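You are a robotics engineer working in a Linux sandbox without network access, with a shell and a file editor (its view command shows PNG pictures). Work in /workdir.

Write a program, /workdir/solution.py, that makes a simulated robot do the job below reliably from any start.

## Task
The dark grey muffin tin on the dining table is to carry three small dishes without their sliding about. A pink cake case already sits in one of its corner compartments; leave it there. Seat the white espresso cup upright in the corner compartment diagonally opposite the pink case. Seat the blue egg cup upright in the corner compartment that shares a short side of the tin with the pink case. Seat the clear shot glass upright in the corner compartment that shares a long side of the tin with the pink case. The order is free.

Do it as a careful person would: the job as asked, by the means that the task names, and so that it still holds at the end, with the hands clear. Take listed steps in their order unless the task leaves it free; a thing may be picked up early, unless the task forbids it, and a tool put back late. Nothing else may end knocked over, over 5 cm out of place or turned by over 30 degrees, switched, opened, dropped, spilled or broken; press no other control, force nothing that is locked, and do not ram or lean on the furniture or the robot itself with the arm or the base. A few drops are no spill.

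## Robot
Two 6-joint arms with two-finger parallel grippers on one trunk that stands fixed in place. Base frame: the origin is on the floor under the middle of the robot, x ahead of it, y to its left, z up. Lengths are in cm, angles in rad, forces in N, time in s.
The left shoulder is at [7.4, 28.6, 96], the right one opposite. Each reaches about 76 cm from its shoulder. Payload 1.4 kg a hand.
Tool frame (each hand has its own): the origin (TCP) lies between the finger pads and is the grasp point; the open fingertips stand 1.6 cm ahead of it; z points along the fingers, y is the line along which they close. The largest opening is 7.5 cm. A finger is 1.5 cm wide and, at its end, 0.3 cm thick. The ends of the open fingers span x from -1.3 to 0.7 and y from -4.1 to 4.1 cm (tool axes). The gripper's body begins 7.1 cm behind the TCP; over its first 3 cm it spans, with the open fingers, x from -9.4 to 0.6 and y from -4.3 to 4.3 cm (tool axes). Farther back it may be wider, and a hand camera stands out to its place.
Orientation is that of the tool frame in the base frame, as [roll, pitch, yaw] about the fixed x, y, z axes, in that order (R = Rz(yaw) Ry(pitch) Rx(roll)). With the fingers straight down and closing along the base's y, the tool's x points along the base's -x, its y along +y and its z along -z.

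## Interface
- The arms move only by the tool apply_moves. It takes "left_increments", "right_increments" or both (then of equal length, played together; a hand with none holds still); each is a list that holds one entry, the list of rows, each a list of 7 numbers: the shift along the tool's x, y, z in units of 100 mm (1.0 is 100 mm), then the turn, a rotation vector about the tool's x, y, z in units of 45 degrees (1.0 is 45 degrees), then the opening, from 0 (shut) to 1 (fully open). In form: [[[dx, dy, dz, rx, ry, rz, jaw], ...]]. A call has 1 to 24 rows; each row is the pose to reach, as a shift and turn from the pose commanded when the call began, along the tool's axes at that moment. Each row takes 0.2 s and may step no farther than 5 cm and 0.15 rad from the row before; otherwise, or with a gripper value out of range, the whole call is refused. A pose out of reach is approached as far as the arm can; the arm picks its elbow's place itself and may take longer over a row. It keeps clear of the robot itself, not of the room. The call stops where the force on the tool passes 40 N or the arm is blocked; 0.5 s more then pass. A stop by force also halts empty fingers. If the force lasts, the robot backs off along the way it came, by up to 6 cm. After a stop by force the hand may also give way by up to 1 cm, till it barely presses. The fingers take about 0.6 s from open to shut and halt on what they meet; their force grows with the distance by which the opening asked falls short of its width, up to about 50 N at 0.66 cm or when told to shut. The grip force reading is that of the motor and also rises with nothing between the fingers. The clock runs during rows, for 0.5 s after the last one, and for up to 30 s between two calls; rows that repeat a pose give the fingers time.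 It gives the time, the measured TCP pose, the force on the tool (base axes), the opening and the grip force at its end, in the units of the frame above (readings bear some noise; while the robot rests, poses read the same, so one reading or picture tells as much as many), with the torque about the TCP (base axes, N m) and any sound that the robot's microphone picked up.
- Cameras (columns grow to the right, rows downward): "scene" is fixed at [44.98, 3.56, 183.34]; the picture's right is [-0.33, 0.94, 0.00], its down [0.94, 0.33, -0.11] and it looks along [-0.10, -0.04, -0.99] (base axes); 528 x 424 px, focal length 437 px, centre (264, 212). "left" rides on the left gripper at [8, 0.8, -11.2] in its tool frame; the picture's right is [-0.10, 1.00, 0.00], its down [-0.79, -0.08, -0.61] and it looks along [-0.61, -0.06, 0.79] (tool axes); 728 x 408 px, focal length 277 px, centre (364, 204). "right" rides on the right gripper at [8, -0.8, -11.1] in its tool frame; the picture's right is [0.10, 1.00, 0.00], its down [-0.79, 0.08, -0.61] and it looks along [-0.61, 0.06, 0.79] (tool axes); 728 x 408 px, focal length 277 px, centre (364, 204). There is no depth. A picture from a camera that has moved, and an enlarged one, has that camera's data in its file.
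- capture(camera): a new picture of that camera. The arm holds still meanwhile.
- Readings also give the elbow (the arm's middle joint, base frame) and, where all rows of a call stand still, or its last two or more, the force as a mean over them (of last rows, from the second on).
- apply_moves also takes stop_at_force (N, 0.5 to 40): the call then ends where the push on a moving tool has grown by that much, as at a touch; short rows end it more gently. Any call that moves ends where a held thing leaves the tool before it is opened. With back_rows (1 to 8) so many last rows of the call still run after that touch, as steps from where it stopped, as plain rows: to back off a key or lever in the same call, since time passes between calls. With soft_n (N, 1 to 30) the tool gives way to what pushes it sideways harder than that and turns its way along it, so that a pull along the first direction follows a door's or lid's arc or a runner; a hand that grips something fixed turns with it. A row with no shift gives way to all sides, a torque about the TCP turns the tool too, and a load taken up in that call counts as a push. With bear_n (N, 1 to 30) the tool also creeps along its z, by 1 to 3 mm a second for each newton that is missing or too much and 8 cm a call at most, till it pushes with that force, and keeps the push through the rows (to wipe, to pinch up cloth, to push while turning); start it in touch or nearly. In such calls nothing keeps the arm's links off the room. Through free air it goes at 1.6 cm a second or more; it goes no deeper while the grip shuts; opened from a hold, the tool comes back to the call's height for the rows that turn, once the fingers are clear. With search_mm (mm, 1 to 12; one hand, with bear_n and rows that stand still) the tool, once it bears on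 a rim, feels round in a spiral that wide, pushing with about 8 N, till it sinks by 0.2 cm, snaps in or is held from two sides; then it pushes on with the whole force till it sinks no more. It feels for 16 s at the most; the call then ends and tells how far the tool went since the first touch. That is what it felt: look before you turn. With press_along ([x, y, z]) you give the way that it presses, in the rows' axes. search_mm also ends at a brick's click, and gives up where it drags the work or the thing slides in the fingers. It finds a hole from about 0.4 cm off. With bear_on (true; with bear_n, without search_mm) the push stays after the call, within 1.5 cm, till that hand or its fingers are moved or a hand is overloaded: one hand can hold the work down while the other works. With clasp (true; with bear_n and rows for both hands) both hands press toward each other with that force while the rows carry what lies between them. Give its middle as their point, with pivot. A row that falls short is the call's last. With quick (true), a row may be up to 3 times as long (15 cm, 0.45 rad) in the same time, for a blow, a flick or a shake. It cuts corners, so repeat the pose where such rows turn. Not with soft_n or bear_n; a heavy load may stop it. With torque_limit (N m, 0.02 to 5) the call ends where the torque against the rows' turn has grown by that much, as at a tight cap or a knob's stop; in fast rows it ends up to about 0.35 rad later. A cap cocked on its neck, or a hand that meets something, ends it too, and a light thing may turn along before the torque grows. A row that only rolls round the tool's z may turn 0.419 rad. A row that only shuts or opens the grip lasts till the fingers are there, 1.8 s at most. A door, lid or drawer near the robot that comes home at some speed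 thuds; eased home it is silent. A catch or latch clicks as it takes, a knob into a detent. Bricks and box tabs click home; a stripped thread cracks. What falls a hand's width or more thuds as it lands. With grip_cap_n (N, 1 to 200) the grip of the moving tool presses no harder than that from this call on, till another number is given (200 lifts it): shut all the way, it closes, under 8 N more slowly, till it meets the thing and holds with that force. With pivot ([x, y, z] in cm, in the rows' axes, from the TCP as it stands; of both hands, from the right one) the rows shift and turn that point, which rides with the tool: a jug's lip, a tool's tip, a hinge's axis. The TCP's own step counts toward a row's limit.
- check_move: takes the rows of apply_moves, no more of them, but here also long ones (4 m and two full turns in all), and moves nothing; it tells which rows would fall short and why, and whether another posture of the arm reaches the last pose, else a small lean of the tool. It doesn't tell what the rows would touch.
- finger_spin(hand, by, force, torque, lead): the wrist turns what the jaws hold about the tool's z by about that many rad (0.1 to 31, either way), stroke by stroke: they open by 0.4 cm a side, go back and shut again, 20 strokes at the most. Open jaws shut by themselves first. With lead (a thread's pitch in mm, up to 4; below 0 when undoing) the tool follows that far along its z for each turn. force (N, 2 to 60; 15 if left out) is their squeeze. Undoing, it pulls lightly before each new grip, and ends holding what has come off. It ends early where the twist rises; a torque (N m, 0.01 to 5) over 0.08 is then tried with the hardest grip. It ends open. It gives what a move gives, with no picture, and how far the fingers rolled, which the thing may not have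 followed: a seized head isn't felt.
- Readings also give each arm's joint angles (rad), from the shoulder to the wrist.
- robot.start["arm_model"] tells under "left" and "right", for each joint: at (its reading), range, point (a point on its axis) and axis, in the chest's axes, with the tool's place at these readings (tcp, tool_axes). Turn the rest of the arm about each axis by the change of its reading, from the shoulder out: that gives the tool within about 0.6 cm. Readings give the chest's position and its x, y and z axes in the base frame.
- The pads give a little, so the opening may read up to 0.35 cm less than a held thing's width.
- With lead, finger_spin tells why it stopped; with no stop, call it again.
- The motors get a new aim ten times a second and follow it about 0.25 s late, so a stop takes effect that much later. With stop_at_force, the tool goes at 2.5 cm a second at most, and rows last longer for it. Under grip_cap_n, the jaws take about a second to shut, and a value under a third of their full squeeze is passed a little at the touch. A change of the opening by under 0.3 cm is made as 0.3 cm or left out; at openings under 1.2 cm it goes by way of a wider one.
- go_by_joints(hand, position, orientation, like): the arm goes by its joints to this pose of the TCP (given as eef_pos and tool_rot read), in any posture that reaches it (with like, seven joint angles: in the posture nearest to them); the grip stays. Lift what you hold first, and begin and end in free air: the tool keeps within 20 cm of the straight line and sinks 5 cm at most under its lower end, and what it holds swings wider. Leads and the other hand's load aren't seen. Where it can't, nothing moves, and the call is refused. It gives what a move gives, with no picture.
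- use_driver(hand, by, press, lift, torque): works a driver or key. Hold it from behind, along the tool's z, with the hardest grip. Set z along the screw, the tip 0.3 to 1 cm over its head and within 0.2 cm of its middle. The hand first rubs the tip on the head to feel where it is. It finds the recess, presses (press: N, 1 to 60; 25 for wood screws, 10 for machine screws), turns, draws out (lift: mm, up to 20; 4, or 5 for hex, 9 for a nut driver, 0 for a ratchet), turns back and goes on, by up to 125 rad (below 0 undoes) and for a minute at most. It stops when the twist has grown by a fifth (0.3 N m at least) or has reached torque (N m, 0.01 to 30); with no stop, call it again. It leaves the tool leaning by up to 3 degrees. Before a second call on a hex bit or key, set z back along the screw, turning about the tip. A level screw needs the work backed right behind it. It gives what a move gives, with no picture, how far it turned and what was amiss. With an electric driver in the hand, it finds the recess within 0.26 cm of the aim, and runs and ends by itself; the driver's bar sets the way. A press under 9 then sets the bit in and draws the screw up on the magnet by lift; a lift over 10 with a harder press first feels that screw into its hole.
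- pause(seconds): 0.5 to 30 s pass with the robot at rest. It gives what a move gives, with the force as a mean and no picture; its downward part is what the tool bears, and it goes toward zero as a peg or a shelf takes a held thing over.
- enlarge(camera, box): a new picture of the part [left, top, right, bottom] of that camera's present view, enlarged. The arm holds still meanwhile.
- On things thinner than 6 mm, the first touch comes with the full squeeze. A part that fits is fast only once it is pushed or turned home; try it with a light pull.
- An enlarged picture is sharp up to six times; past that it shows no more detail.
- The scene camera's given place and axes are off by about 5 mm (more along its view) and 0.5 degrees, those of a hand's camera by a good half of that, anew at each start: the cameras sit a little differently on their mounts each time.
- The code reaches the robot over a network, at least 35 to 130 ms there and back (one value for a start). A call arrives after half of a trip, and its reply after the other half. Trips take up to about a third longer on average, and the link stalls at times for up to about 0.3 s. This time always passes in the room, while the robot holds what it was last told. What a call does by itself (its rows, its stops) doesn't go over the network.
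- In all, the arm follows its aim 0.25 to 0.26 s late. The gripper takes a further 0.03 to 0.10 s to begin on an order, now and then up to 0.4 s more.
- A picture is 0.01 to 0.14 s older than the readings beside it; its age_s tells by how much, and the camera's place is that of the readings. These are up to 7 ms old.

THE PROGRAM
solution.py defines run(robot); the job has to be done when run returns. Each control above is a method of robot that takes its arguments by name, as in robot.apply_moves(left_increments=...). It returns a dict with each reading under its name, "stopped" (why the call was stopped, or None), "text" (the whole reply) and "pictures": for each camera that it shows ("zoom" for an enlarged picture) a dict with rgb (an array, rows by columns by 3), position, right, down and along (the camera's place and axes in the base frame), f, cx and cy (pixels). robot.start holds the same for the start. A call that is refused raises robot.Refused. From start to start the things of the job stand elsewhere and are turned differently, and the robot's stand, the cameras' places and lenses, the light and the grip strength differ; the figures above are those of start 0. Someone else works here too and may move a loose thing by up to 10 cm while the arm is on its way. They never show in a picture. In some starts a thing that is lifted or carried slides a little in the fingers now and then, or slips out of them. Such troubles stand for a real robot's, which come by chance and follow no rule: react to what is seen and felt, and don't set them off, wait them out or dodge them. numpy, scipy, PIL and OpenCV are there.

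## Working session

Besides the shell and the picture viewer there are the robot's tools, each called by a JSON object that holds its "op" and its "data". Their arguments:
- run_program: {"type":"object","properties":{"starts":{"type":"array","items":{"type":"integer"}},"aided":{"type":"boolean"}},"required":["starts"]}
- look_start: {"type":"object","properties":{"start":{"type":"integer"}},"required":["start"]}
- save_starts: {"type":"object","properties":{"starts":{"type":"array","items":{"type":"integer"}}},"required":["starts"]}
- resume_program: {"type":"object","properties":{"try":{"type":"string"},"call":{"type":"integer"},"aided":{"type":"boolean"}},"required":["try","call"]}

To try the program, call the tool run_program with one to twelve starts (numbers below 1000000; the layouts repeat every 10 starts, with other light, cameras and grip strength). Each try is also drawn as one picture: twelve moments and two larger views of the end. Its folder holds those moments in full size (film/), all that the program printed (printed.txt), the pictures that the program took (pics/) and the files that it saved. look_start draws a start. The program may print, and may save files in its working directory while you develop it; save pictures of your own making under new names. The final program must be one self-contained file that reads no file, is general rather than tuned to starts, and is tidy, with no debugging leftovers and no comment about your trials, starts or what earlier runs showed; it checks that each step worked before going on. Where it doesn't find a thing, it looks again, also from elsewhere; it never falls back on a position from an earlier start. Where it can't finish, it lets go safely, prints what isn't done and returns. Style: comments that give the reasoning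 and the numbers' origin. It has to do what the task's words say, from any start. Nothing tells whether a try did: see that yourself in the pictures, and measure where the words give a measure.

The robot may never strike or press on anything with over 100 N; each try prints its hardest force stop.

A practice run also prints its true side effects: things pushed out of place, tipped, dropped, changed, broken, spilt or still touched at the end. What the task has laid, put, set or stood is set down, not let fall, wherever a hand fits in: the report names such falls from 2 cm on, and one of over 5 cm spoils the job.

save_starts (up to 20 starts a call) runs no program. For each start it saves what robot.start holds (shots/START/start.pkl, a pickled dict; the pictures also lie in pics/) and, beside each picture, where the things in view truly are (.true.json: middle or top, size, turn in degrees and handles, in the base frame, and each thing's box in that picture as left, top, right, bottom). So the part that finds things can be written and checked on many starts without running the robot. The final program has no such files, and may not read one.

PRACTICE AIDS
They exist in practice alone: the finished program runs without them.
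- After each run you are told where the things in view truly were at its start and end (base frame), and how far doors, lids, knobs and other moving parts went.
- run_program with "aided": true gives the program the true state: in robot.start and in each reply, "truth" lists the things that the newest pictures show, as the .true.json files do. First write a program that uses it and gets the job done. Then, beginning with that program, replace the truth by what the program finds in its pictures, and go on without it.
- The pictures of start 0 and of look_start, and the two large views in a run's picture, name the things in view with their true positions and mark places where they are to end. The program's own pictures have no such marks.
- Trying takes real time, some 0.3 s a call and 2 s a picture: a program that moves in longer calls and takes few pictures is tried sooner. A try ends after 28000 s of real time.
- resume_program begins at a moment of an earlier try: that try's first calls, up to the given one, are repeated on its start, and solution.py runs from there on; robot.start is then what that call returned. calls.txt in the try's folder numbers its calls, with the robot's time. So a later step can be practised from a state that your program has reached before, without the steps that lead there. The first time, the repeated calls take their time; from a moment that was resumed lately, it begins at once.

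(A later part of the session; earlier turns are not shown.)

```bash
cd /workdir && ls dev dev/parts && wc -l dev/parts/* && cat dev/parts/10_head.py dev/parts/40_arm.py
```

```text
dev:
base0.py
build.sh
calib_run.py
dbg.py
ed.py
ev.py
fits.py
kin.py
lib.py
mont.py
obs.pkl
parts
parts_v1
parts_v2
parts_v3
pq.sh
pr.sh
ps.sh
scen.py
t1.py
t10.py
t11.py
t12.py
t13.py
t14.py
t15.py
t16.py
t2.py
t3.py
t4.py
t5.py
t6.py
t7.py
t8.py
t9.py
vis0.py

dev/parts:
10_head.py
20_vision.py
30_scene.py
35_room.py
40_arm.py
45_plan.py
50_job.py
90_debug.py
  147 dev/parts/10_head.py
  373 dev/parts/20_vision.py
  170 dev/parts/30_scene.py
  122 dev/parts/35_room.py
  316 dev/parts/40_arm.py
  187 dev/parts/45_plan.py
  387 dev/parts/50_job.py
   87 dev/parts/90_debug.py
 1789 total
"""Seat an espresso cup, a shot glass and an egg cup in three corners of a muffin tin.

The overhead camera tells roughly where things are. The arms' readings are off by degrees and
by up to a centimetre, so all fine work is steered by the hand's camera: known shapes are fitted
to the edges in its pictures. The fingertips tell where that camera sits on the hand, the tin's
compartments tell how the hand lies in the room, and a dish's outline tells where the dish is.

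The job goes in rounds: survey the table, then move one dish one step nearer to its seat. So a
dish that has been moved or has slipped is simply found anew, and one that has fallen over is
stood up on the table first.

Lengths are in cm, angles in rad, and places in the base frame unless said otherwise.
"""
import copy
from collections import Counter
from contextlib import suppress
from dataclasses import dataclass
from itertools import chain

import cv2
import numpy as np
from scipy.ndimage import map_coordinates
from scipy.spatial.transform import Rotation

UP = np.array([0.0, 0.0, 1.0])
DEG = np.pi / 180

# The furniture and the tin. The compartments ("wells") are measured in hand camera pictures.
TABLE_Z = 76.0
TIN_TOP_Z = TABLE_Z + 3.35
TIN_FLOOR_Z = TABLE_Z + 0.45
TIN_HALF = np.array([17.5, 13.25])      # half of the long and of the short side
WELL_PITCH = np.array([8.0, 8.3])       # along the long and the short side
WELL_RADIUS, WELL_FLOOR_RADIUS = 3.49, 2.5
WELLS = [(i, j) for i in (-1.5, -0.5, 0.5, 1.5) for j in (-1, 0, 1)]    # in pitches
RIM_POINTS = 28                         # with which a well is sought in a picture


@dataclass(frozen=True)
class Dish:
    """A dish as a solid of revolution, measured in enlarged pictures."""
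    name: str
    profile: tuple      # (radius, height) from the foot up to the rim
    bore: float         # inner radius of the rim
    well: tuple         # the compartment that it belongs in
    perch: float = 0.0  # how far above that compartment's floor its taper holds the dish
    floor: tuple = ()   # (radius, height) of its inner floor, if that has a sharp edge
    # The most tilt that passes for upright. A flat foot either stands square on the well's floor
    # or leans far more than this against its wall, so this is just the error of a measurement.
    slant: float = 9 * DEG

    @property
    def radius(self):
        return self.profile[-1][0]

    @property
    def height(self):
        return self.profile[-1][1]


# The tin's axes are chosen to point at the pink case, so it is always in well (1.5, 1). The
# other corner of its short side is then (1.5, -1), and that of its long side (-1.5, 1).
CASE = Dish("cake case", ((2.4, 0), (3.2, 3.0)), 3.1, (1.5, 1), 0.15)
CUP = Dish("espresso cup", ((1.8, 0), (2.8, 1.5), (3.08, 5.5)), 2.78, (-1.5, -1), 0.65,
           (1.53, 0.3), 4.5 * DEG)      # it sits like a ball in a cone, at any small tilt
GLASS = Dish("shot glass", ((1.7, 0), (2.28, 5.5)), 2.05, (-1.5, 1))
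EGG_CUP = Dish("egg cup", ((1.98, 0), (1.88, 0.4), (0.75, 1.2), (0.9, 1.45), (2.0, 2.6),
                           (2.27, 4.8)), 2.01, (1.5, -1))
LYING_TILT = 85 * DEG       # all three taper by 4 to 6 degrees

# Outline of one fully open finger as its camera sees it (tool frame): along the outer side to
# the tip and back along the inner side. Mean of fits to pictures with many camera mounts.
FINGER_OUTLINE = np.array([(0.75, 5.19, -3.3), (0.70, 4.41, -1.31), (0.52, 4.03, 1.67),
                           (0.53, 3.75, 1.52), (-0.52, 3.75, 1.53), (-1.97, 3.75, -0.11)])
FINGERTIP = np.array([0.0, 0.0, 1.55])      # between the ends of the pads (tool frame)
FULL_GAP = 7.5


class Trouble(Exception):
    """A step did not work; the table has to be looked at afresh."""


def turn(rotvec):
    return Rotation.from_rotvec(rotvec).as_matrix()


def rotvec_of(matrix):
    return Rotation.from_matrix(matrix).as_rotvec()


def inverted(matrix):
    return np.swapaxes(matrix, -1, -2)


def rotated(matrix, v):
    return (matrix @ v[..., None])[..., 0]


def norm(v):
    return np.linalg.norm(v, axis=-1)


def unit(v):
    return v / (norm(v)[..., None] + 1e-12)


def heading(angle):
    return np.stack([np.cos(angle), np.sin(angle), np.zeros_like(angle)], -1)


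def angle_between(a, b):
    return np.arccos(np.clip((a * b).sum(-1), -1, 1))


def turn_onto(a, b):
    """The smallest rotation that takes one direction to another."""
    return turn(unit(np.cross(a, b)) * angle_between(a, b))


def axes_along(z):
    """Three axes at right angles, as columns, of which the last is given."""
    x = unit(np.cross(z, (0, 1, 0) if abs(z[2]) > 0.99 else UP))
    return np.stack([x, np.cross(z, x), z], 1)


def at_height(xy, z):
    return np.concatenate([xy[..., :2], np.full(xy.shape[:-1] + (1,), float(z))], -1)


def grid(xs, ys):
    return np.stack(np.meshgrid(xs, ys, indexing="ij"), -1)


def corner_distance(a, b):
    """Signed distance from a body, given the signed distances from two faces at right angles."""
    return np.hypot(np.maximum(a, 0), np.maximum(b, 0)) + np.minimum(np.maximum(a, b), 0)


def spaced(points, order, apart, count):
    """Up to `count` indices from `order`, skipping points within `apart` of an earlier one."""
    chosen = []
    while len(order) and len(chosen) < count:
        chosen.append(order[0])
        order = order[norm(points[order] - points[order[0]]) > apart]
    return chosen


# ------------------------------------------------------------------------------------ the arms

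JOINTS = [0, 1, 3, 4, 5, 6]     # the third of the seven readings is no joint
ELBOW, ROLL = 2, 5              # among those six
# How far each joint stays behind its command after a slow move, either way (measured).
FRICTION = np.array([0.0038, 0.0105, 0.0090, 0.0070, 0.0062, 0.0055])
# What the readings may be off by: each joint's angle, and a shift that includes the overhead
# camera's error. These nine numbers tell the hand's true pose within 0.2 cm in any posture.
BIAS_SPREAD = np.append(np.array([0.5, 0.5, 1, 3, 2, 2]) * DEG, (1.5, 1.5, 0.5))
GRIP_N = 20         # some twenty times a dish's weight, and far from harming china or glass
TRAVEL, CARRY, CREEP = 2.7, 1.3, 0.7        # mean cm a row
TURN_CM = 33        # a row may go 5 cm or 0.15 rad, so a radian counts as this many cm

# The hand as balls (x, y, z, radius in the tool frame), from overhead pictures of it. A finger
# is a flat wedge with a heel that stands far out; its y counts from its gripping face.
FINGER_BALLS = np.array([
    (-0.35, 0.15, 1.4, 0.2), (0.35, 0.15, 1.4, 0.2), (-1.1, 0.2, 0.5, 0.25), (0.4, 0.25, 0.2, 0.3),
    (-1.9, 0.25, -0.4, 0.3), (0.3, 0.35, -1.2, 0.4), (-3.0, 0.35, -1.5, 0.45),
    (-4.3, 0.5, -2.7, 0.6), (0.1, 0.6, -2.8, 0.7), (-6.3, 0.9, -4.4, 1.0), (-8.7, 1.1, -5.2, 1.1),
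    (-3.0, 1.1, -5.0, 1.2), (-0.3, 1.1, -5.2, 1.2)])
BODY_BALLS = np.array([
    (-8.0, 0, -7.5, 2.0), (-1.0, 0, -7.0, 1.8), (-4.5, 0, -8.0, 3.2), (-4.5, 0, -12.0, 3.4),
    (-4.5, 0, -16.6, 4.8), (2.0, 0, -12.0, 0.8), (5.0, 0, -12.0, 0.8), (8.0, 0, -12.0, 2.0)])


def hand_balls(gap):
    """Middles and radii of the hand's balls. The radii include a margin that grows with the
    distance from the fingertips, as the camera watches only those."""
    finger = FINGER_BALLS + (0, gap / 2, 0, 0)
    balls = np.vstack([finger, finger * (1, -1, 1, 1), BODY_BALLS])
    return balls[:, :3], balls[:, 3] + 0.1 + 0.05 * norm((balls[:, :3] - FINGERTIP)[:, ::2])


def least_squares(matrix, wanted):
    """Solves one or many linear systems, slightly damped for where they are singular."""
    square = inverted(matrix) @ matrix + 1e-4 * np.eye(matrix.shape[-1])
    return np.linalg.solve(square, inverted(matrix) @ wanted[..., None])[..., 0]


def pose_error(tcp, axes, at, at_axes):
    """The shift and the turn that lead from the second pose to the first."""
    return np.concatenate([tcp - at, rotvec_of(axes @ inverted(at_axes))], -1)


def tool_axes(yaw, lean):
    """Fingers down, then leaned outward by `lean` toward the heading `yaw`."""
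    return turn(yaw * UP) @ turn((0, -lean, 0)) @ np.diag([-1.0, 1.0, -1.0])


class Arm:
    """One arm. `tcp` and `axes` are the hand's pose as best known: the readings, corrected by
    what its camera has seen. Goals are given in the same terms."""

    def __init__(self, robot, side):
        self.robot, self.side = robot, side
        start, model = robot.start, robot.start["arm_model"][side]
        chest, chest_axes = np.array(start["chest position"]), np.array(start["chest axes"])
        self.joint_points = np.array(model["point"])[JOINTS] @ chest_axes + chest
        self.joint_axes = unit(np.array(model["axis"])[JOINTS] @ chest_axes)
        self.model_joints = np.array(model["at"])[JOINTS]
        self.model_pose = (np.array(model["tcp"]) @ chest_axes + chest,
                           turn(rotvec_of((np.array(model["tool_axes"]) @ chest_axes).T)))
        self.low, self.high = (np.array(model["range"])[JOINTS] + (0.03, -0.03)).T
        # The elbow is straight at 0.24. Near to that, its friction reads as a force of 40 N.
        self.low[ELBOW] = 0.7
        self.base = self.joint_points[0]

        self.bias, self.doubt = np.zeros(9), np.diag(BIAS_SPREAD ** 2)
        self.aligned = False                                # whether the bias has been measured
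        self.friction, self.sag = FRICTION, np.zeros(6)     # each joint's lag
        self.jaw = 1.0
        self.held = None                                    # a dish's pose in the tool frame
        self.take_readings(start)
        self.commanded = self.joints

        view = View(start["pictures"][side])
        self.camera_place = (view.place - self.tcp) @ self.axes     # as given (tool frame)
        self.camera_axes = self.axes.T @ view.axes
        self.camera_shift, self.camera_score = np.zeros(3), 0.0     # as found from the fingers

    # -- state

    def take_readings(self, reply):
        self.joints = np.array(reply[self.side + "_joint angles"])[JOINTS]
        self.gap = reply[self.side + "_finger_gap"]
        self.follow(np.array(reply[self.side + "_eef_pos"]),
                    Rotation.from_euler("xyz", reply[self.side + "_tool_rot"]).as_matrix())

    def follow(self, tcp, axes):
        """Take on the joint angles that give this reading; it is finer than their own."""
        for _ in range(4):
            *at, jacobian = self.forward(self.joints)
            self.joints = self.joints + least_squares(jacobian, pose_error(tcp, axes, *at))

    @property
    def tcp(self):
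        return self.pose_at(self.joints)[0]

    @property
    def axes(self):
        return self.pose_at(self.joints)[1]

    @property
    def load(self):
        """Where the held dish is in the room."""
        return self.held.in_room(self.tcp, self.axes)

    def grips(self, dish):
        """Whether the gap fits the dish. It tapers by up to 0.6 cm, and the pads give 0.35."""
        return -1.1 < self.gap - 2 * dish.radius < 0.5

    def bearing(self, point):
        return np.arctan2(point[..., 1] - self.base[1], point[..., 0] - self.base[0])

    # -- kinematics, for one pose or for many at once

    def forward(self, joints):
        """The place and axes that the readings give at these joint angles, and the Jacobian."""
        rotation, shift, lines = np.eye(3), np.zeros(3), []
        for point, axis, angle in zip(self.joint_points, self.joint_axes,
                                      (joints - self.model_joints).T):
            point, axis = rotation @ point + shift, rotation @ axis
            lines.append((point, axis))
            step = turn(axis * angle[..., None])
            rotation, shift = step @ rotation, rotated(step, shift - point) + point
        tcp = rotation @ self.model_pose[0] + shift
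        columns = [np.concatenate(np.broadcast_arrays(np.cross(axis, tcp - point), axis), -1)
                   for point, axis in lines]
        return tcp, rotation @ self.model_pose[1], np.stack(columns, -1)

    def pose_at(self, joints):
        """As forward, but where the hand truly is."""
        tcp, axes, jacobian = self.forward(joints + self.bias[:6])
        return tcp + self.bias[6:], axes, jacobian

    def joints_for(self, tcp, axes):
        """Joint angles (elbow up) for a pose. Where a joint is at its end, the hand keeps to
        the place and leans instead; NaN if even that does not do."""
        joints = np.zeros(tcp.shape[:-1] + (6,)) + (0.0, 0.6, 1.7, 0.7, np.pi / 2, 0.0)
        sense = np.sign(self.joint_axes[0, 2])      # the arms are mirror images
        roll = self.bearing(tcp) - np.arctan2(-axes[..., 0, 1], axes[..., 1, 1])
        joints[..., 0] = sense * self.bearing(tcp)
        joints[..., ROLL] = sense * ((roll + np.pi) % (2 * np.pi) - np.pi)
        for _ in range(14):
            joints = np.clip(joints, self.low, self.high)
            *at, jacobian = self.pose_at(joints)
            error = pose_error(tcp, axes, *at)
            step = least_squares(jacobian, error)
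            stuck = np.where(step < 0, joints <= self.low, joints >= self.high)
            step = least_squares(jacobian * ~stuck[..., None, :], error)
            joints += step / np.maximum(1, np.abs(step).max(-1, keepdims=True) / 0.4)
        near = (norm(error[..., :3]) < 0.1) & (norm(error[..., 3:]) < 0.4)
        return np.where(near[..., None], np.clip(joints, self.low, self.high), np.nan)

    def leeway(self, joints):
        """How far the tightest joint is from its end."""
        return np.minimum(joints - self.low, self.high - joints).min(-1)

    # -- moving

    def play(self, rows):
        """Play rows; a call that ends early is a trouble."""
        reply = self.robot.apply_moves(**{self.side + "_increments": [rows]}, grip_cap_n=GRIP_N)
        self.take_readings(reply)
        if reply["stopped"] or "out of reach" in reply["text"]:
            self.commanded = self.joints
            raise Trouble(reply["stopped"] or "the arm falls short")

    def send(self, path, pace):
        """Command a smooth move through some joint angles. Rows that are worked out from joint
        angles cannot be out of reach."""
        path = np.vstack([self.commanded, path])
        if np.isnan(path).any():
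            raise Trouble("a pose is out of reach")
        path = np.linspace(path[:-1], path[1:], 10, axis=1).reshape(-1, 6)
        places, rotations, _ = self.forward(path)
        swings = norm(rotvec_of(inverted(rotations[:-1]) @ rotations[1:]))
        steps = np.maximum(norm(np.diff(places, axis=0)), TURN_CM * swings)
        marks = np.append(0, np.cumsum(steps + 1e-6))
        # A call has up to 24 rows. It eases in and out, so its top speed is 1.57 times the mean.
        calls = int(np.ceil(marks[-1] / pace / 22))
        count = int(np.ceil(marks[-1] / pace / calls)) + 2
        ease = (1 - np.cos(np.linspace(0, np.pi, count + 1)[1:])) / 2
        for call in range(calls):
            at = (call + ease) / calls * marks[-1]
            joints = np.stack([np.interp(at, marks, column) for column in path.T], 1)
            place, rotation, _ = self.forward(joints)
            start, axes, _ = self.forward(self.commanded)
            self.play(np.column_stack([(place - start) @ axes / 10,
                                       rotvec_of(axes.T @ rotation) / (np.pi / 4),
                                       np.full(count, self.jaw)]).tolist())
            self.commanded = joints[-1]

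    def move(self, tcp, axes, pace=TRAVEL, within=None, via=()):
        """Go to a pose, directly or `via` others. With `within` (cm), correct until the
        readings are that near to it.

        Friction holds each joint back by a fixed angle, 6 mm at the tool in all, so the command
        leads the goal by that angle in the direction that the joint has to turn.
        """
        goal = self.joints_for(tcp, axes)
        via = [self.joints_for(*pose) + self.sag for pose in via]
        for _ in range(3):
            before = self.joints #DBG
            way = np.sign(goal - self.joints) * (np.abs(goal - self.joints) > 0.0015)
            lead = np.where(way != 0, self.sag + way * self.friction, self.commanded - self.joints)
            self.send(np.clip([*via, goal + lead], self.low, self.high), pace)
            miss = norm(self.tcp - tcp)
            log(f"   move {self.side} {np.round(tcp, 1)} miss {np.round(self.tcp - tcp, 2)} gap {self.gap} elbow {self.joints[2]:.2f}") #DBG
            log_joints(self, before, goal, goal + lead, within) #DBG
            if within is None:
                return
            if miss > 1.5:
                raise Trouble("the arm is held up")
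            # What a joint falls short by is mostly sag, which changes with posture and load.
            short = goal - self.joints
            self.sag = np.clip(self.sag + 0.7 * (way != 0) * short, -0.02, 0.02)
            self.friction = np.clip(self.friction + 0.2 * way * short, FRICTION / 3, 1.5 * FRICTION)
            if miss < within:
                return
            via, pace = [], CREEP

    def relax(self):
        """Take back the push on whatever the hand has met."""
        self.send(self.joints + self.sag, CREEP)

    def back_off(self, distance):
        """Draw the hand back along its fingers."""
        self.move(self.tcp - distance * self.axes[:, 2], self.axes, CARRY)

    def set_gap(self, gap):
        self.jaw = float(np.clip(gap / FULL_GAP, 0, 1))
        self.play([[0.0] * 6 + [self.jaw]] * 3)

    # -- seeing

    def find_fingers(self, view):
        """Learn where the camera sits on the hand from the open fingers' outline. The picture
        with the clearest outline counts, as the dark fingers are faint in front of the tin."""
        view.place, view.axes = self.camera_place, self.camera_axes     # in the tool frame
        fit = fit_contour(view, finger_contour, FINGERTIP, (1e-4,) * 3 + (0.3,) * 3,
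                          (3, 2, 1.3, 1.3), 2000)
        log(f"   fingers {fit.score:.2f} {np.round(-fit.motion[3:], 2)}") #DBG
        if fit.score > max(self.camera_score, 0.5):
            self.camera_shift, self.camera_score = -fit.motion[3:], fit.score

    def pose_camera(self, view):
        """Give a view its camera's corrected pose."""
        view.place = self.tcp + self.axes @ (self.camera_place + self.camera_shift)
        view.axes = self.axes @ self.camera_axes

    def hide_hand(self, view):
        """Blank out the hand in a picture of its own camera."""
        root = [(0.9, 7.2, -5.6), (0.9, 3.75, -5.6), (-6.5, 3.75, -5.2)]
        finger = np.vstack([FINGER_OUTLINE, root]) - (0, (FULL_GAP - self.gap) / 2, 0)
        palm = np.array([(x, y, z) for x in (-9.4, 0.6) for y in (-6, 6) for z in (-5.6, -9)])
        for points in (finger, finger * (1, -1, 1), palm):
            view.hide(points @ self.axes.T + self.tcp, int(view.f / 90))

    def hide_arm(self, view):
        """Blank out the parked arm in an overhead picture; its elbow is 30 cm above its base."""
        hand = hand_balls(FULL_GAP)[0] @ self.axes.T + self.tcp
        view.hide(np.vstack([hand, self.base, self.base + 30 * UP]), int(5 * view.scale(self.tcp)))

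    def look(self):
        view = View(self.robot.capture(camera=self.side)["pictures"][self.side])
        # The picture brings the newest readings along, in the form of its camera's pose.
        rotation = view.axes @ self.camera_axes.T
        self.follow(view.place - rotation @ self.camera_place, rotation)
        if self.gap > FULL_GAP - 0.1 and self.camera_score < 0.9:
            self.find_fingers(view)
        self.pose_camera(view)
        self.hide_hand(view)
        return view

    def look_closely(self, view, pose):
        """An enlarged picture of a dish that is expected at `pose`."""
        zoom = enlarge(self.robot, self.side, view, pose.middle, 5.5)
        if zoom is not None:
            self.hide_hand(zoom)
        return zoom

    def align(self, view, tin, poses):
        """Correct the hand's pose, and the view's, by the wells that the view shows.
        Returns whether they fit, or None if too little of them is in view to tell."""
        clear = view.copy()
        for pose in poses:
            clear.hide(pose.hull(), 4)
        rims = tin.rims([index for index in WELLS if index != CASE.well])
        wells = clear.shows(rims[0]).sum() / RIM_POINTS
        if wells < (1.2 if self.aligned else 3.5):
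            return None
        # At first the hand is off by up to 6 degrees and the overhead camera by up to 2 cm.
        if self.aligned:
            spread, blurs = np.repeat([0.6 * DEG, 0.4], 3), (5, 3, 3, 2, 2, 1.3)
        else:
            spread, blurs = np.repeat([3.0 * DEG, 1.2], 3), (8, 8, 5, 5, 3, 3, 2, 2, 1.3)
        fit = fit_contour(clear, lambda _eye: rims, self.tcp, spread, blurs)
        log(f"   align {self.side} {fit.score:.2f} w{wells:.1f} rot {np.round(fit.motion[:3] / DEG, 1)} shift {np.round(fit.motion[3:], 2)}") #DBG
        show("tin", clear, fit.apply(rims[0])) #DBG
        if fit.score < 0.6:     # a true fit scores 0.75 to 0.95
            return False if wells > 2.5 else None

        # A Kalman filter's step. Five wells tell the pose within 0.1 cm and 0.2 degrees; the
        # bias is allowed to drift a little, as the joints bend with posture and load.
        tcp, axes, jacobian = self.pose_at(self.joints)
        effect = np.hstack([jacobian, np.eye(6, 3)])
        noise = np.diag(np.repeat([0.1, 0.2 * DEG], 3) ** 2) * 5 / wells
        doubt = self.doubt + np.diag(np.repeat([0.03 * DEG, 0.08], (6, 3)) ** 2)
        gain = doubt @ effect.T @ np.linalg.inv(effect @ doubt @ effect.T + noise)
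        self.bias = self.bias + gain @ pose_error(fit.undo(tcp), fit.rotation.T @ axes, tcp, axes)
        self.doubt, self.aligned = doubt - gain @ effect @ doubt, True
        self.pose_camera(view)
        return True
```

```bash
cd /workdir && cat dev/parts/45_plan.py
```

```text
# ------------------------------------------------------------------------------------ planning

ROLLS = np.arange(0, 360, 15) * DEG
PITCHES = np.arange(-180, 180, 5) * DEG
# Kinds of grip: how far below the rim the pads sit, how far the fingertips reach beyond the
# dish's axis, and a cost. The first leaves the dish room to slide; the short ones fit into a well.
BITES = ((1.0, 1.25, 0.0), (1.6, 1.25, 0.1), (0.4, 1.25, 0.3), (2.6, 1.25, 0.6),
         (0.5, 0.75, 1.2), (1.7, 0.75, 1.2))
LEAST_SLACK, SLACK = 0.4, 0.75      # between each open finger and the dish
APPROACH = 6.0                      # straight run of the hand along its fingers
CLUTTER_COST = 100.0                # more than any sum of other costs


@dataclass
class Hold:
    """A pose of the hand that has a dish between its fingers."""
    cost: float
    arm: Arm
    grip: Pose          # the dish in the tool frame
    tcp: np.ndarray
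    axes: np.ndarray
    gap: float          # as wide as the fingers may open there

    def fitted_to(self, pose):
        """The hand's place and axes for the same grip, if the dish is at `pose`."""
        axes = turn_onto(self.axes @ self.grip.axis, pose.axis) @ self.axes
        return pose.rim - axes @ self.grip.rim, axes


class Planner:
    """Chooses how to grip a dish and where to put it.

    The fingers always close across the dish. A grip is then the fingers' angle to its axis and
    their place along it, and the hand is still free to roll round that axis. One grip has to
    serve at both ends of a move. If none leads to the seat, the dish is stood on the table
    first, and if even that is impossible it is laid down in a handier direction.
    """

    def __init__(self, room, arms, dish):
        self.room, self.arms, self.dish = room, arms, dish
        axes = -np.stack([np.sin(PITCHES), 0 * PITCHES, np.cos(PITCHES)], 1)
        self.grips = [Pose(dish, FINGERTIP - beyond * UP + depth * axis, axis)
                      for depth, beyond, _ in BITES for axis in axes]
        # Looking along a dish's axis, the camera cannot tell how it is tilted.
        end_on = np.abs(axes @ unit(arms[0].camera_place)) > np.cos(25 * DEG)
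        self.grip_costs = np.concatenate([cost + 3 * end_on for _, _, cost in BITES])
        self._holds, self._stages = {}, [[(room.tin.seat(dish), 0.0)]]

    def holds(self, arm, pose, grips):
        """For each grip, the best way for an arm to hold the dish at `pose`. The cost of one
        that hits something or is out of reach is infinite."""
        frames = inverted(np.array([grip.frame() for grip in grips]))
        axes = (pose.frame() @ turn(ROLLS[:, None] * UP) @ frames[:, None]).reshape(-1, 3, 3)
        tcps = pose.rim - rotated(axes, np.repeat([grip.rim for grip in grips], len(ROLLS), 0))
        costs, spare = np.full(len(axes), np.inf), np.zeros(len(axes))
        lean = angle_between(axes[:, :, 2], -UP)
        keep = np.flatnonzero((lean < 65 * DEG) & (norm(tcps - arm.base) < 76))
        middles, radii = hand_balls(2 * (self.dish.radius + LEAST_SLACK))
        spare[keep] = np.inf
        for back in (0, 1.5, 3.5, APPROACH):
            balls = tcps[keep, None] + (middles - back * UP) @ inverted(axes[keep])
            room = (self.room.clearance(balls, self.dish) - radii).min(1)
            spare[keep] = np.minimum(spare[keep], room)
            keep = keep[room > 0]
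        if len(keep):
            tcp, rotation = tcps[keep], axes[keep]
            joints, raised, drawn = (arm.joints_for(tcp + away, rotation)
                                     for away in (0, 4 * UP, -APPROACH * rotation[:, :, 2]))
            easy = (arm.leeway(joints) > 0.1) & (arm.leeway(raised) > 0) & (arm.leeway(drawn) > 0)
            balls = tcp[:, None] + middles @ inverted(rotation)
            cluttered = (self.room.clutter_clearance(balls) < radii + 1).any(1)
            # Each term is 1 where it begins to be awkward: a leaning hand, a slanted grip, a
            # rolled wrist, a stretched elbow and a tight place.
            cost = ((lean[keep] / (45 * DEG)) ** 2 + (rotation[:, 2, 1] / np.sin(25 * DEG)) ** 2
                    + (joints[:, ROLL] / (100 * DEG)) ** 2
                    + (np.maximum(1.3 - raised[:, ELBOW], 0) / 0.45) ** 2
                    + (np.maximum(0.6 - spare[keep], 0) / 0.35) ** 2 + CLUTTER_COST * cluttered)
            costs[keep[easy]] = cost[easy]
        # Spare room is shared between the fingers' inner and outer sides.
        gaps = 2 * (self.dish.radius + np.clip(LEAST_SLACK + spare / 2, LEAST_SLACK, SLACK))
        best = costs.reshape(len(grips), -1).argmin(1) + len(ROLLS) * np.arange(len(grips))
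        return [Hold(costs[k], arm, grip, tcps[k], axes[k], gaps[k])
                for k, grip in zip(best, grips)]

    def all_holds(self, arm, pose):
        if (arm, pose) not in self._holds:
            self._holds[arm, pose] = self.holds(arm, pose, self.grips)
        return self._holds[arm, pose]

    def link(self, start, goal):
        """The cost of the cheapest move from one pose to another, and its hold at the start."""
        best = np.inf, None
        # A long way from the dish's middle, the grip has to bear a torque when the dish lies.
        lever = max(np.sin(start.tilt), np.sin(goal.tilt)) * np.array(
            [norm(grip.middle - FINGERTIP + UP) for grip in self.grips])
        for arm in self.arms:
            picks = self.all_holds(arm, start)
            costs = self.grip_costs + (lever / 2.5) ** 2 + [hold.cost for hold in picks]
            if np.isfinite(costs).any():
                costs += [hold.cost for hold in self.all_holds(arm, goal)]
            if costs.min() < best[0]:
                best = costs.min(), picks[costs.argmin()]
        return best

    def stage(self, steps):
        """Poses that are this many moves from the seat, each with the cost of those moves."""
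        while len(self._stages) <= steps:
            later = [entry for stage in self._stages for entry in stage]
            axes = [UP] if len(self._stages) == 1 else LYING_AXES[::3]
            poses = [Pose.around(self.dish, spot, axis).on_table() for axis in axes
                     for arm in self.arms for spot in self.room.free_spots(self.dish, arm.base)]
            costs = [min(self.link(pose, goal)[0] + rest for goal, rest in later) for pose in poses]
            self._stages.append([entry for entry in zip(poses, costs) if np.isfinite(entry[1])])
        return self._stages[steps]

    def best_move(self, offer):
        """The goal and the hold of the move that leaves the fewest more to do. offer(goal)
        gives the cost and the hold for going there."""
        best = np.inf, None, None
        for steps in range(3):
            for goal, rest in self.stage(steps):
                cost, hold = offer(goal)
                if cost + rest < best[0]:
                    best = cost + rest, goal, hold
            if best[0] < CLUTTER_COST:
                break
        if best[1] is None:
            raise Trouble(f"no way to move the {self.dish.name} is within reach")
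        log(f"   PLAN stage {steps} cost {best[0]:.1f} goal {np.round(best[1].middle, 1)} tilt {best[1].tilt / DEG:.0f} {best[2].arm.side} grip {np.round(best[2].grip.rim, 1)} pitch {np.arctan2(*-best[2].grip.axis[::2]) / DEG:.0f} z {np.round(best[2].axes[:, 2], 2)} y {np.round(best[2].axes[:, 1], 2)} gap {best[2].gap:.1f}") #DBG
        return best[1:]

    def pick(self, pose):
        """The hold with which to pick the dish up."""
        if not any(np.isfinite(hold.cost) for arm in self.arms
                   for hold in self.all_holds(arm, pose)):
            raise Trouble(f"the fingers cannot get at the {self.dish.name}")
        return self.best_move(lambda goal: self.link(pose, goal))[1]

    def put(self, arm, only=None):
        """Where to put the dish as it now sits in the hand, if not `only` at one pose, and the
        hold there. Set down with a tilt of up to 8 degrees it rights itself, which helps where
        room is short."""
        tilts = np.array([0, -4, 4, -8, 8]) * DEG
        grips = [Pose.around(self.dish, arm.held.middle, turn((0, tilt, 0)) @ arm.held.axis)
                 for tilt in tilts]

        def offer(goal):
            holds = self.holds(arm, goal, grips)
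            costs = (3 * tilts / self.dish.slant) ** 2 + [hold.cost for hold in holds]
            return costs.min(), holds[costs.argmin()]

        if only is None:
            return self.best_move(offer)
        cost, hold = offer(only)
        if not np.isfinite(cost):
            raise Trouble(f"the {self.dish.name} cannot be put back")
        return only, hold


def route(room, arm, tcp, axes):
    """Poses on the way to a goal, raised just enough to clear everything; so the first may
    lie above the hand, and the last above the goal.

    The joints turn evenly, as that stays within reach however far the hand has to turn. A dish
    is carried low, to keep its fall short if it slips."""
    joints = np.linspace(arm.joints, arm.joints_for(tcp, axes), 30)
    if np.isnan(joints).any():
        raise Trouble("a pose is out of reach")
    places, rotations, _ = arm.pose_at(joints)
    middles, radii = hand_balls(arm.gap)
    held = arm.held
    if held is not None:
        hull = held.hull()
        middles, radii = np.vstack([middles, hull]), np.append(radii, np.full(len(hull), 0.4))
    radii = radii + (2.5 if held is None else 1.0)      # a moving hand strays from its path
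    balls = places[:, None] + middles @ inverted(rotations)
    lowest = (balls[..., 2] - radii).min(1)
    for level in TABLE_Z + np.arange(0.05, 20, 0.2):
        lift = (np.maximum(np.linspace(*lowest[[0, -1]], len(lowest)), level) - lowest)[:, None]
        lifted = balls + lift[..., None] * UP
        clear = np.minimum(room.clearance(lifted, held and held.dish),
                           room.clutter_clearance(lifted, strays_only=held is not None))
        if (clear > radii).all():
            break
    return list(zip(places + lift * UP, rotations))
```

```bash
cd /workdir && cat dev/parts/50_job.py
```

```text
# ------------------------------------------------------------------------------------- the job

# The cup comes last: it hangs in its well by its round shoulder, and a jolt of the tin tilts it.
DISHES = (EGG_CUP, GLASS, CUP)
# Middles of the squares, 22 cm wide, in which the table is searched for a lost dish.
TILES = at_height(grid((42, 64), (-44, -22, 0, 22, 44)).reshape(-1, 2), TIN_TOP_Z + 1)
ROUNDS = 30         # four if all goes well; a fall costs up to four more
MOST_FAILURES = 7   # with one dish, or with the survey
EXPECTED = 1.15     # an expected pose counts for this much more, lest noise overturn it


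class Job:
    def __init__(self, robot):
        self.robot = robot
        self.arms = [Arm(robot, "left"), Arm(robot, "right")]
        self.room = self.first_view = None
        self.hints = {}             # for each dish, the poses that the latest survey suggests
        self.last_seen = {}         # each dish's latest sure pose
        self.seated = set()         # seen from near in their seats, and not moved since
        self.fresh = set()          # those of them that were seen after the latest grip
        self.failures = Counter()   # by dish; None stands for the survey

    # -- going places

    def travel(self, arm, tcp, axes):
        """Go over everything to a pose, or to as near above it as is safe at speed."""
        path = route(self.room, arm, tcp, axes)
        if path[0][0][2] > arm.tcp[2] + 1:
            arm.move(*path[0], CARRY)
        arm.move(*path[-1], TRAVEL if arm.held is None else CARRY, via=path[1:-1])

    def park(self, arm, swing=50 * DEG):
        """Take the hand out of the overhead camera's way, at the height where it began."""
        yaw = np.sign(arm.base[1]) * swing
        tcp, axes = at_height(arm.base + 27 * heading(yaw), 98), tool_axes(yaw / 2, 15 * DEG)
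        if norm(arm.tcp - tcp) < 3:
            return
        if self.room is None:
            arm.move(tcp, axes)
        else:
            self.travel(arm, tcp, axes)

    def make_way(self, arm):
        for other in self.arms:
            if other is not arm:
                self.park(other)

    def face(self, arm, point, distance):
        """Point the open hand at a place from that far away, as steeply as a bent elbow allows.
        Returns whether that is within reach."""
        for lean in np.arange(10, 61, 5) * DEG:
            axes = tool_axes(arm.bearing(point), lean)
            tcp = point - distance * axes[:, 2]
            joints = arm.joints_for(tcp, axes)
            if arm.leeway(joints) > 0.15 and joints[ELBOW] > 1.0:
                self.make_way(arm)
                self.travel(arm, tcp, axes)
                return True
        return False

    def align(self, arm):
        """Before an arm's first work, learn over the tin what its readings are off by."""
        tin = self.room.tin
        for nearer, distance in ((4, 14), (7, 18), (10, 13)):
            point = tin.centre - nearer * heading(arm.bearing(tin.centre))
            if not arm.aligned and self.face(arm, point, distance):
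                arm.align(arm.look(), tin, self.room.poses.values())
        if not arm.aligned:
            raise Trouble(f"the {arm.side} camera does not make out the tin")

    def nearest_arm(self, point):
        arm = min(self.arms, key=lambda arm: norm(point - arm.base))
        self.align(arm)
        return arm

    # -- finding from above

    def survey(self):
        """Find the tin and the dishes from above, with the hands out of the way."""
        for swing in np.array([50, 80, 30]) * DEG:
            for arm in self.arms:
                self.park(arm, swing)
            view = View(self.robot.capture(camera="scene")["pictures"]["scene"])
            tin = find_tin(view)
            if tin is not None:
                break
        else:
            raise Trouble("the tin with the pink case is not to be seen")
        log("SURVEY tin", np.round(tin.centre, 2), np.round(tin.axes[0], 3)) #DBG
        for arm in self.arms:
            arm.hide_arm(view)
        self.first_view = self.first_view or view
        self.room = room = Room(view, tin, self.first_view)
        self.seated = {dish for dish in self.seated if self.is_still_seated(dish)}
        for dish in self.seated:
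            room.add(self.last_seen[dish])

        # What is found is blanked out for the rest, so the plainest dish comes first.
        found = {dish: [] for dish in (EGG_CUP, CUP, GLASS) if dish not in self.seated}
        for search in (self.search_last_place, self.search_table):
            for dish in [dish for dish in found if dish not in room.poses]:
                for pose, evidence in search(dish):
                    # From so far away the distance is unsure, but the dish rests on something.
                    pose = room.settled(room.dropped(pose, pose.middle - view.place))
                    found[dish].append((pose, evidence))
                    if evidence > SURE:
                        self.note(pose)
                        break
        for dish, fits in found.items():
            fits.sort(key=lambda fit: -fit[1])
            self.hints[dish] = [pose for pose, evidence in fits[:3] if evidence > LIKELY]
            if self.hints[dish]:
                room.add(self.hints[dish][0])
            log("   HINTS", dish.name, [(np.round(p.middle, 1).tolist(), round(p.tilt / DEG), round(e)) for p, e in fits[:4]]) #DBG
        show_map(room) #DBG

    def from_above(self, pose):
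        zoom = enlarge(self.robot, "scene", self.room.overhead, pose.middle, 8)
        return self.room.blank(zoom, pose.dish)

    def check_from_above(self, pose):
        return fit_dish(self.from_above(pose), pose, 2 * DEG, (0.4, 0.4, 0.1), self.room.tin)

    def is_still_seated(self, dish):
        """Whether later work has plainly left a seated dish as it was."""
        if dish in self.fresh:
            return self.room.is_seated(self.last_seen[dish])
        pose, evidence = self.check_from_above(self.last_seen[dish])
        return evidence > SURE and self.room.is_seated(pose)

    def search_last_place(self, dish):
        if dish in self.last_seen:
            yield self.check_from_above(self.last_seen[dish])

    def search_table(self, dish):
        """Fits of a dish where the table has changed since the start, however it may lie there,
        and wherever there is a ring like its rim."""
        room = self.room
        for place in room.new_places(dish):
            guess = Pose.around(dish, place, UP)
            yield identify(self.from_above(guess), room.tin, guess, 3.0)
        for guess in standing_guesses(room.blank(room.overhead, dish), room.tin, dish)[:4]:
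            yield self.check_from_above(guess)

    def note(self, pose):
        pose = self.last_seen[pose.dish] = self.room.settled(pose)
        self.room.add(pose)
        return pose

    # -- finding from near

    def sweep(self, dish):
        """Poses of a dish that the hands' cameras suggest, as they pass over the table."""
        last = self.last_seen.get(dish, self.room.tin.seat(dish)).middle
        for tile in [at_height(last, TILES[0, 2]), *TILES[np.argsort(norm(TILES - last))]]:
            arm = self.nearest_arm(tile)
            if not self.face(arm, tile, 18):
                continue
            view = arm.look()
            arm.align(view, self.room.tin, self.room.others(dish))
            blanked, fits = self.room.blank(view, dish), [(None, LIKELY)]
            for shift in at_height(grid((-8, 0, 8), (-8, 0, 8)).reshape(-1, 2), 0):
                for guess in any_guesses(blanked, self.room.tin, dish, tile + shift, 4.2, 5.0)[:1]:
                    zoom = self.room.blank(arm.look_closely(view, guess), dish)
                    fits.append(identify(zoom, self.room.tin, guess))
            pose, _ = best_of(fits)
            if pose is not None:
                yield self.room.settled(pose)

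    def locate(self, dish):
        """A dish's pose as seen from near.

        If the survey's hints prove wrong, the dish has most likely just been moved, and a new
        survey is quicker than a sweep."""
        hints = self.hints[dish]
        if not hints or self.failures[dish] >= 2:
            hints = chain(hints, self.sweep(dish))
        for pose in hints:
            self.room.add(pose)
            arm = self.nearest_arm(pose.middle)
            if self.face(arm, pose.middle, 11):
                stands = pose.tilt == 0     # as only `settled` makes it
                with suppress(Trouble):
                    return self.note(self.sight(arm, pose, 1 * DEG if stands else None, 0.8))
        raise Trouble(f"the {dish.name} is not where it was sought")

    def sight(self, arm, pose, tilt, shift):
        """Measure a dish with the hand's camera, near where it is expected. If it does not fit
        well, or `tilt` is None, it is tried every way round."""
        view = arm.look()
        arm.align(view, self.room.tin, [*self.room.others(pose.dish), pose])
        zoom = self.room.blank(arm.look_closely(view, pose), pose.dish)
        seen, evidence = fit_dish(zoom, pose, tilt or 8 * DEG, (shift, shift, 0.25), self.room.tin)
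        if tilt is None or evidence < SURE:
            seen, evidence = best_of([(seen, EXPECTED * evidence),
                                      identify(zoom, self.room.tin, pose, 2.0)])
        if evidence < LIKELY:
            raise Trouble(f"the {pose.dish.name} is not where it was")
        return seen

    # -- handling

    def next_dish(self):
        """The dish to work on. After every second failure the others get their turn."""
        left = [dish for dish in DISHES
                if dish not in self.seated and self.failures[dish] < MOST_FAILURES]
        return min(left, key=lambda dish: (self.room.is_blocked(dish), self.failures[dish] // 2),
                   default=None)

    def advance(self, dish):
        """Bring a dish one move nearer to its seat, or see that it is there."""
        log("ADVANCE", dish.name) #DBG
        pose = self.locate(dish)
        if not self.room.is_seated(pose):
            if self.room.is_blocked(dish):
                raise Trouble(f"something is in the way of the {dish.name}")
            pose = self.shift(pose)
        if self.room.is_seated(pose):
            self.seated.add(dish)
            self.fresh.add(dish)

    def shift(self, pose):
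        """Pick a dish up and put it down. Returns its pose as seen afterwards."""
        dish = pose.dish
        planner = Planner(self.room, self.arms, dish)
        hold = planner.pick(pose)
        if not hold.arm.aligned:
            self.align(hold.arm)
            planner = Planner(self.room, self.arms, dish)
            hold = planner.pick(pose)
        arm = hold.arm
        self.make_way(arm)
        self.fresh.clear()
        self.grip(hold, pose)
        try:
            goal = self.deliver(planner, arm)
        except (Trouble, self.robot.Refused):
            if arm.held is not None:
                arm.set_gap(0)      # gives the fingers time to shut, if the dish is gone
                if arm.grips(dish):
                    self.deliver(planner, arm, only=pose)
            raise
        pose = self.note(self.sight(arm, self.last_seen[dish], 4 * DEG, 0.4))
        if norm(pose.middle - goal.middle) > 2.5 or angle_between(pose.axis, goal.axis) > 0.5:
            raise Trouble(f"the {dish.name} did not stay as it was put")
        return pose

    def grip(self, hold, planned):
        """Close in on a dish step by step and grip it."""
        arm, pose, dish = hold.arm, planned, planned.dish
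        tcp, axes = hold.fitted_to(pose)
        start = tcp - APPROACH * axes[:, 2]
        self.travel(arm, start, axes)
        arm.set_gap(hold.gap)
        if norm(start - arm.tcp) > 1:
            arm.move(start, axes, CARRY)
        for back in (3.0, 0, 0, 0, None):
            seen = self.sight(arm, pose, 1 * DEG if planned.tilt == 0 else 3 * DEG, 0.4)
            # The plan's margins hold only near to what it was made for.
            turned = angle_between(seen.axis, planned.axis)
            if norm(seen.middle - planned.middle) > 2 or turned > 0.3:
                self.note(seen)
                raise Trouble(f"the {dish.name} is not as it seemed")
            pose = Pose(dish, seen.rim, self.room.settled(seen).axis)
            tcp, axes = hold.fitted_to(pose)
            log("   grip error", np.round((arm.tcp - tcp) @ axes, 2)) #DBG
            # A pad is 1.5 cm wide; within a third of that it bears on the dish's widest part.
            if norm(tcp - arm.tcp) < (0.5 if back is None else 0.3):
                break
            if back is None:
                raise Trouble("the hand does not settle on its place")
            arm.move(tcp - back * axes[:, 2], axes, CREEP, within=0.4 if back else 0.25)
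        held = pose.in_hand(arm.tcp, arm.axes)
        arm.set_gap(0)
        log("   gap", arm.gap) #DBG
        if not arm.grips(dish):
            self.let_go(arm, hold.gap)
            raise Trouble(f"the fingers have missed the {dish.name}")
        arm.held = held.centred()

    def watch(self, arm):
        """Measure the dish in the hand, as it may slide there. Returns whether the wells are
        where they should be, or None if they are out of view."""
        dish = arm.held.dish
        if not arm.grips(dish):
            raise Trouble(f"the {dish.name} has slipped")
        view = arm.look()
        wells_fit = arm.align(view, self.room.tin, [*self.room.others(dish), arm.load])
        zoom = self.room.blank(arm.look_closely(view, arm.load), dish)
        if zoom is None:
            return wells_fit
        # In the tool frame: the dish can slide and swing between the pads, but not across them.
        zoom.place, zoom.axes = (zoom.place - arm.tcp) @ arm.axes, arm.axes.T @ zoom.axes
        fits = [(arm.held, LIKELY)]
        for swing, slide, weight in ((3, 0.2, EXPECTED), (14, 0.6, 1.0)):
            seen, evidence = fit_dish(zoom, arm.held.centred(), np.array([1, swing, 1]) * DEG,
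                                      (slide, 0.04, slide), pivot=np.zeros(3), tries=6000)
            if seen.clearance(FINGERTIP - 0.2 * UP) < 0:
                fits.append((seen, weight * evidence))
        arm.held, _ = best_of(fits)
        log("   held", np.round(arm.held.rim, 2), np.round(arm.held.axis, 2)) #DBG
        return wells_fit

    def deliver(self, planner, arm, only=None):
        """Carry the held dish to the best goal, or `only` to the given one, and set it down.
        Returns that goal."""
        _, hold = planner.put(arm, only)
        arm.move(*route(self.room, arm, hold.tcp, hold.axes)[0], CARRY)
        self.watch(arm)
        # The hand makes up for a small swing of the dish between the fingers. After a larger one
        # the hold is chosen anew, less readily each time.
        for swing in np.array([5, 6, 8, 10, 12]) * DEG:
            planned = arm.held.axis
            goal, hold = planner.put(arm, only)
            self.travel(arm, hold.tcp, hold.axes)
            into_tin = self.room.tin.distance(goal.middle) < 0
            if self.watch(arm) is False and into_tin:
                raise Trouble("the tin is not where it was")
            # The arm gives 1 cm to 5 N, so aiming a little too low is a light touch. Away from
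            # the tin the hand's height is less sure.
            heights = (TIN_TOP_Z + 0.7 - goal.bottom, 1.0, -0.25) if into_tin else (1.0, -0.6)
            for height in heights:
                if angle_between(planned, arm.held.axis) > swing:
                    break
                axes = hold.axes @ turn_onto(arm.held.axis, planned)
                dish = arm.held.in_room(np.zeros(3), axes)
                tcp = at_height(goal.foot - dish.foot, goal.bottom - dish.bottom + height)
                arm.move(tcp, axes, CREEP, within=0.3 if height > 0 else None)
                self.watch(arm)
            else:
                log("   down", np.round(arm.load.foot - goal.foot, 2)) #DBG
                if arm.load.bottom < goal.bottom + (0.4 if into_tin else 0.8):
                    self.let_go(arm, hold.gap)
                    return goal
        raise Trouble(f"the {planner.dish.name} does not go down")

    def let_go(self, arm, gap):
        """Open the fingers and draw the hand back along them."""
        arm.relax()
        if arm.held is not None:
            self.last_seen[arm.held.dish], arm.held = arm.load, None
        arm.set_gap(gap)
        arm.back_off(APPROACH)
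        arm.set_gap(FULL_GAP)

    def free_hands(self):
        """Leave the hands open and above everything. A dish that could not even be put back is
        lowered onto whatever is under it, so that it does not fall."""
        for arm in self.arms:
            if arm.held is not None and arm.grips(arm.held.dish):
                with suppress(Trouble, self.robot.Refused):
                    drop = self.room.dropped(arm.load).rim - arm.load.rim
                    arm.move(arm.tcp + drop, arm.axes, CREEP)
                with suppress(Trouble, self.robot.Refused):
                    self.let_go(arm, FULL_GAP)
            if arm.held is not None:
                self.last_seen[arm.held.dish], arm.held = self.room.dropped(arm.load), None
            with suppress(Trouble, self.robot.Refused):
                if arm.tcp[2] < TIN_TOP_Z + 8:      # the fingertips may be among the dishes
                    arm.back_off(APPROACH)
                if arm.jaw < 1:
                    arm.set_gap(FULL_GAP)


def run(robot):
    robot = Spy(robot) #DBG
    job = Job(robot)
    for _ in range(ROUNDS):
        dish = None
        try:
            job.survey()
            dish = job.next_dish()
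            if dish is None:
                break
            job.advance(dish)
        except (Trouble, robot.Refused) as trouble:
            print(f"Starting afresh, as {trouble}.")
            log("TROUBLE", trouble) #DBG
            job.failures[dish] += 1
            job.free_hands()
        if job.failures[None] >= MOST_FAILURES:
            break
    for dish in DISHES:
        if dish not in job.seated:
            print(f"Not done: the {dish.name} was not seen upright in its compartment.")
```

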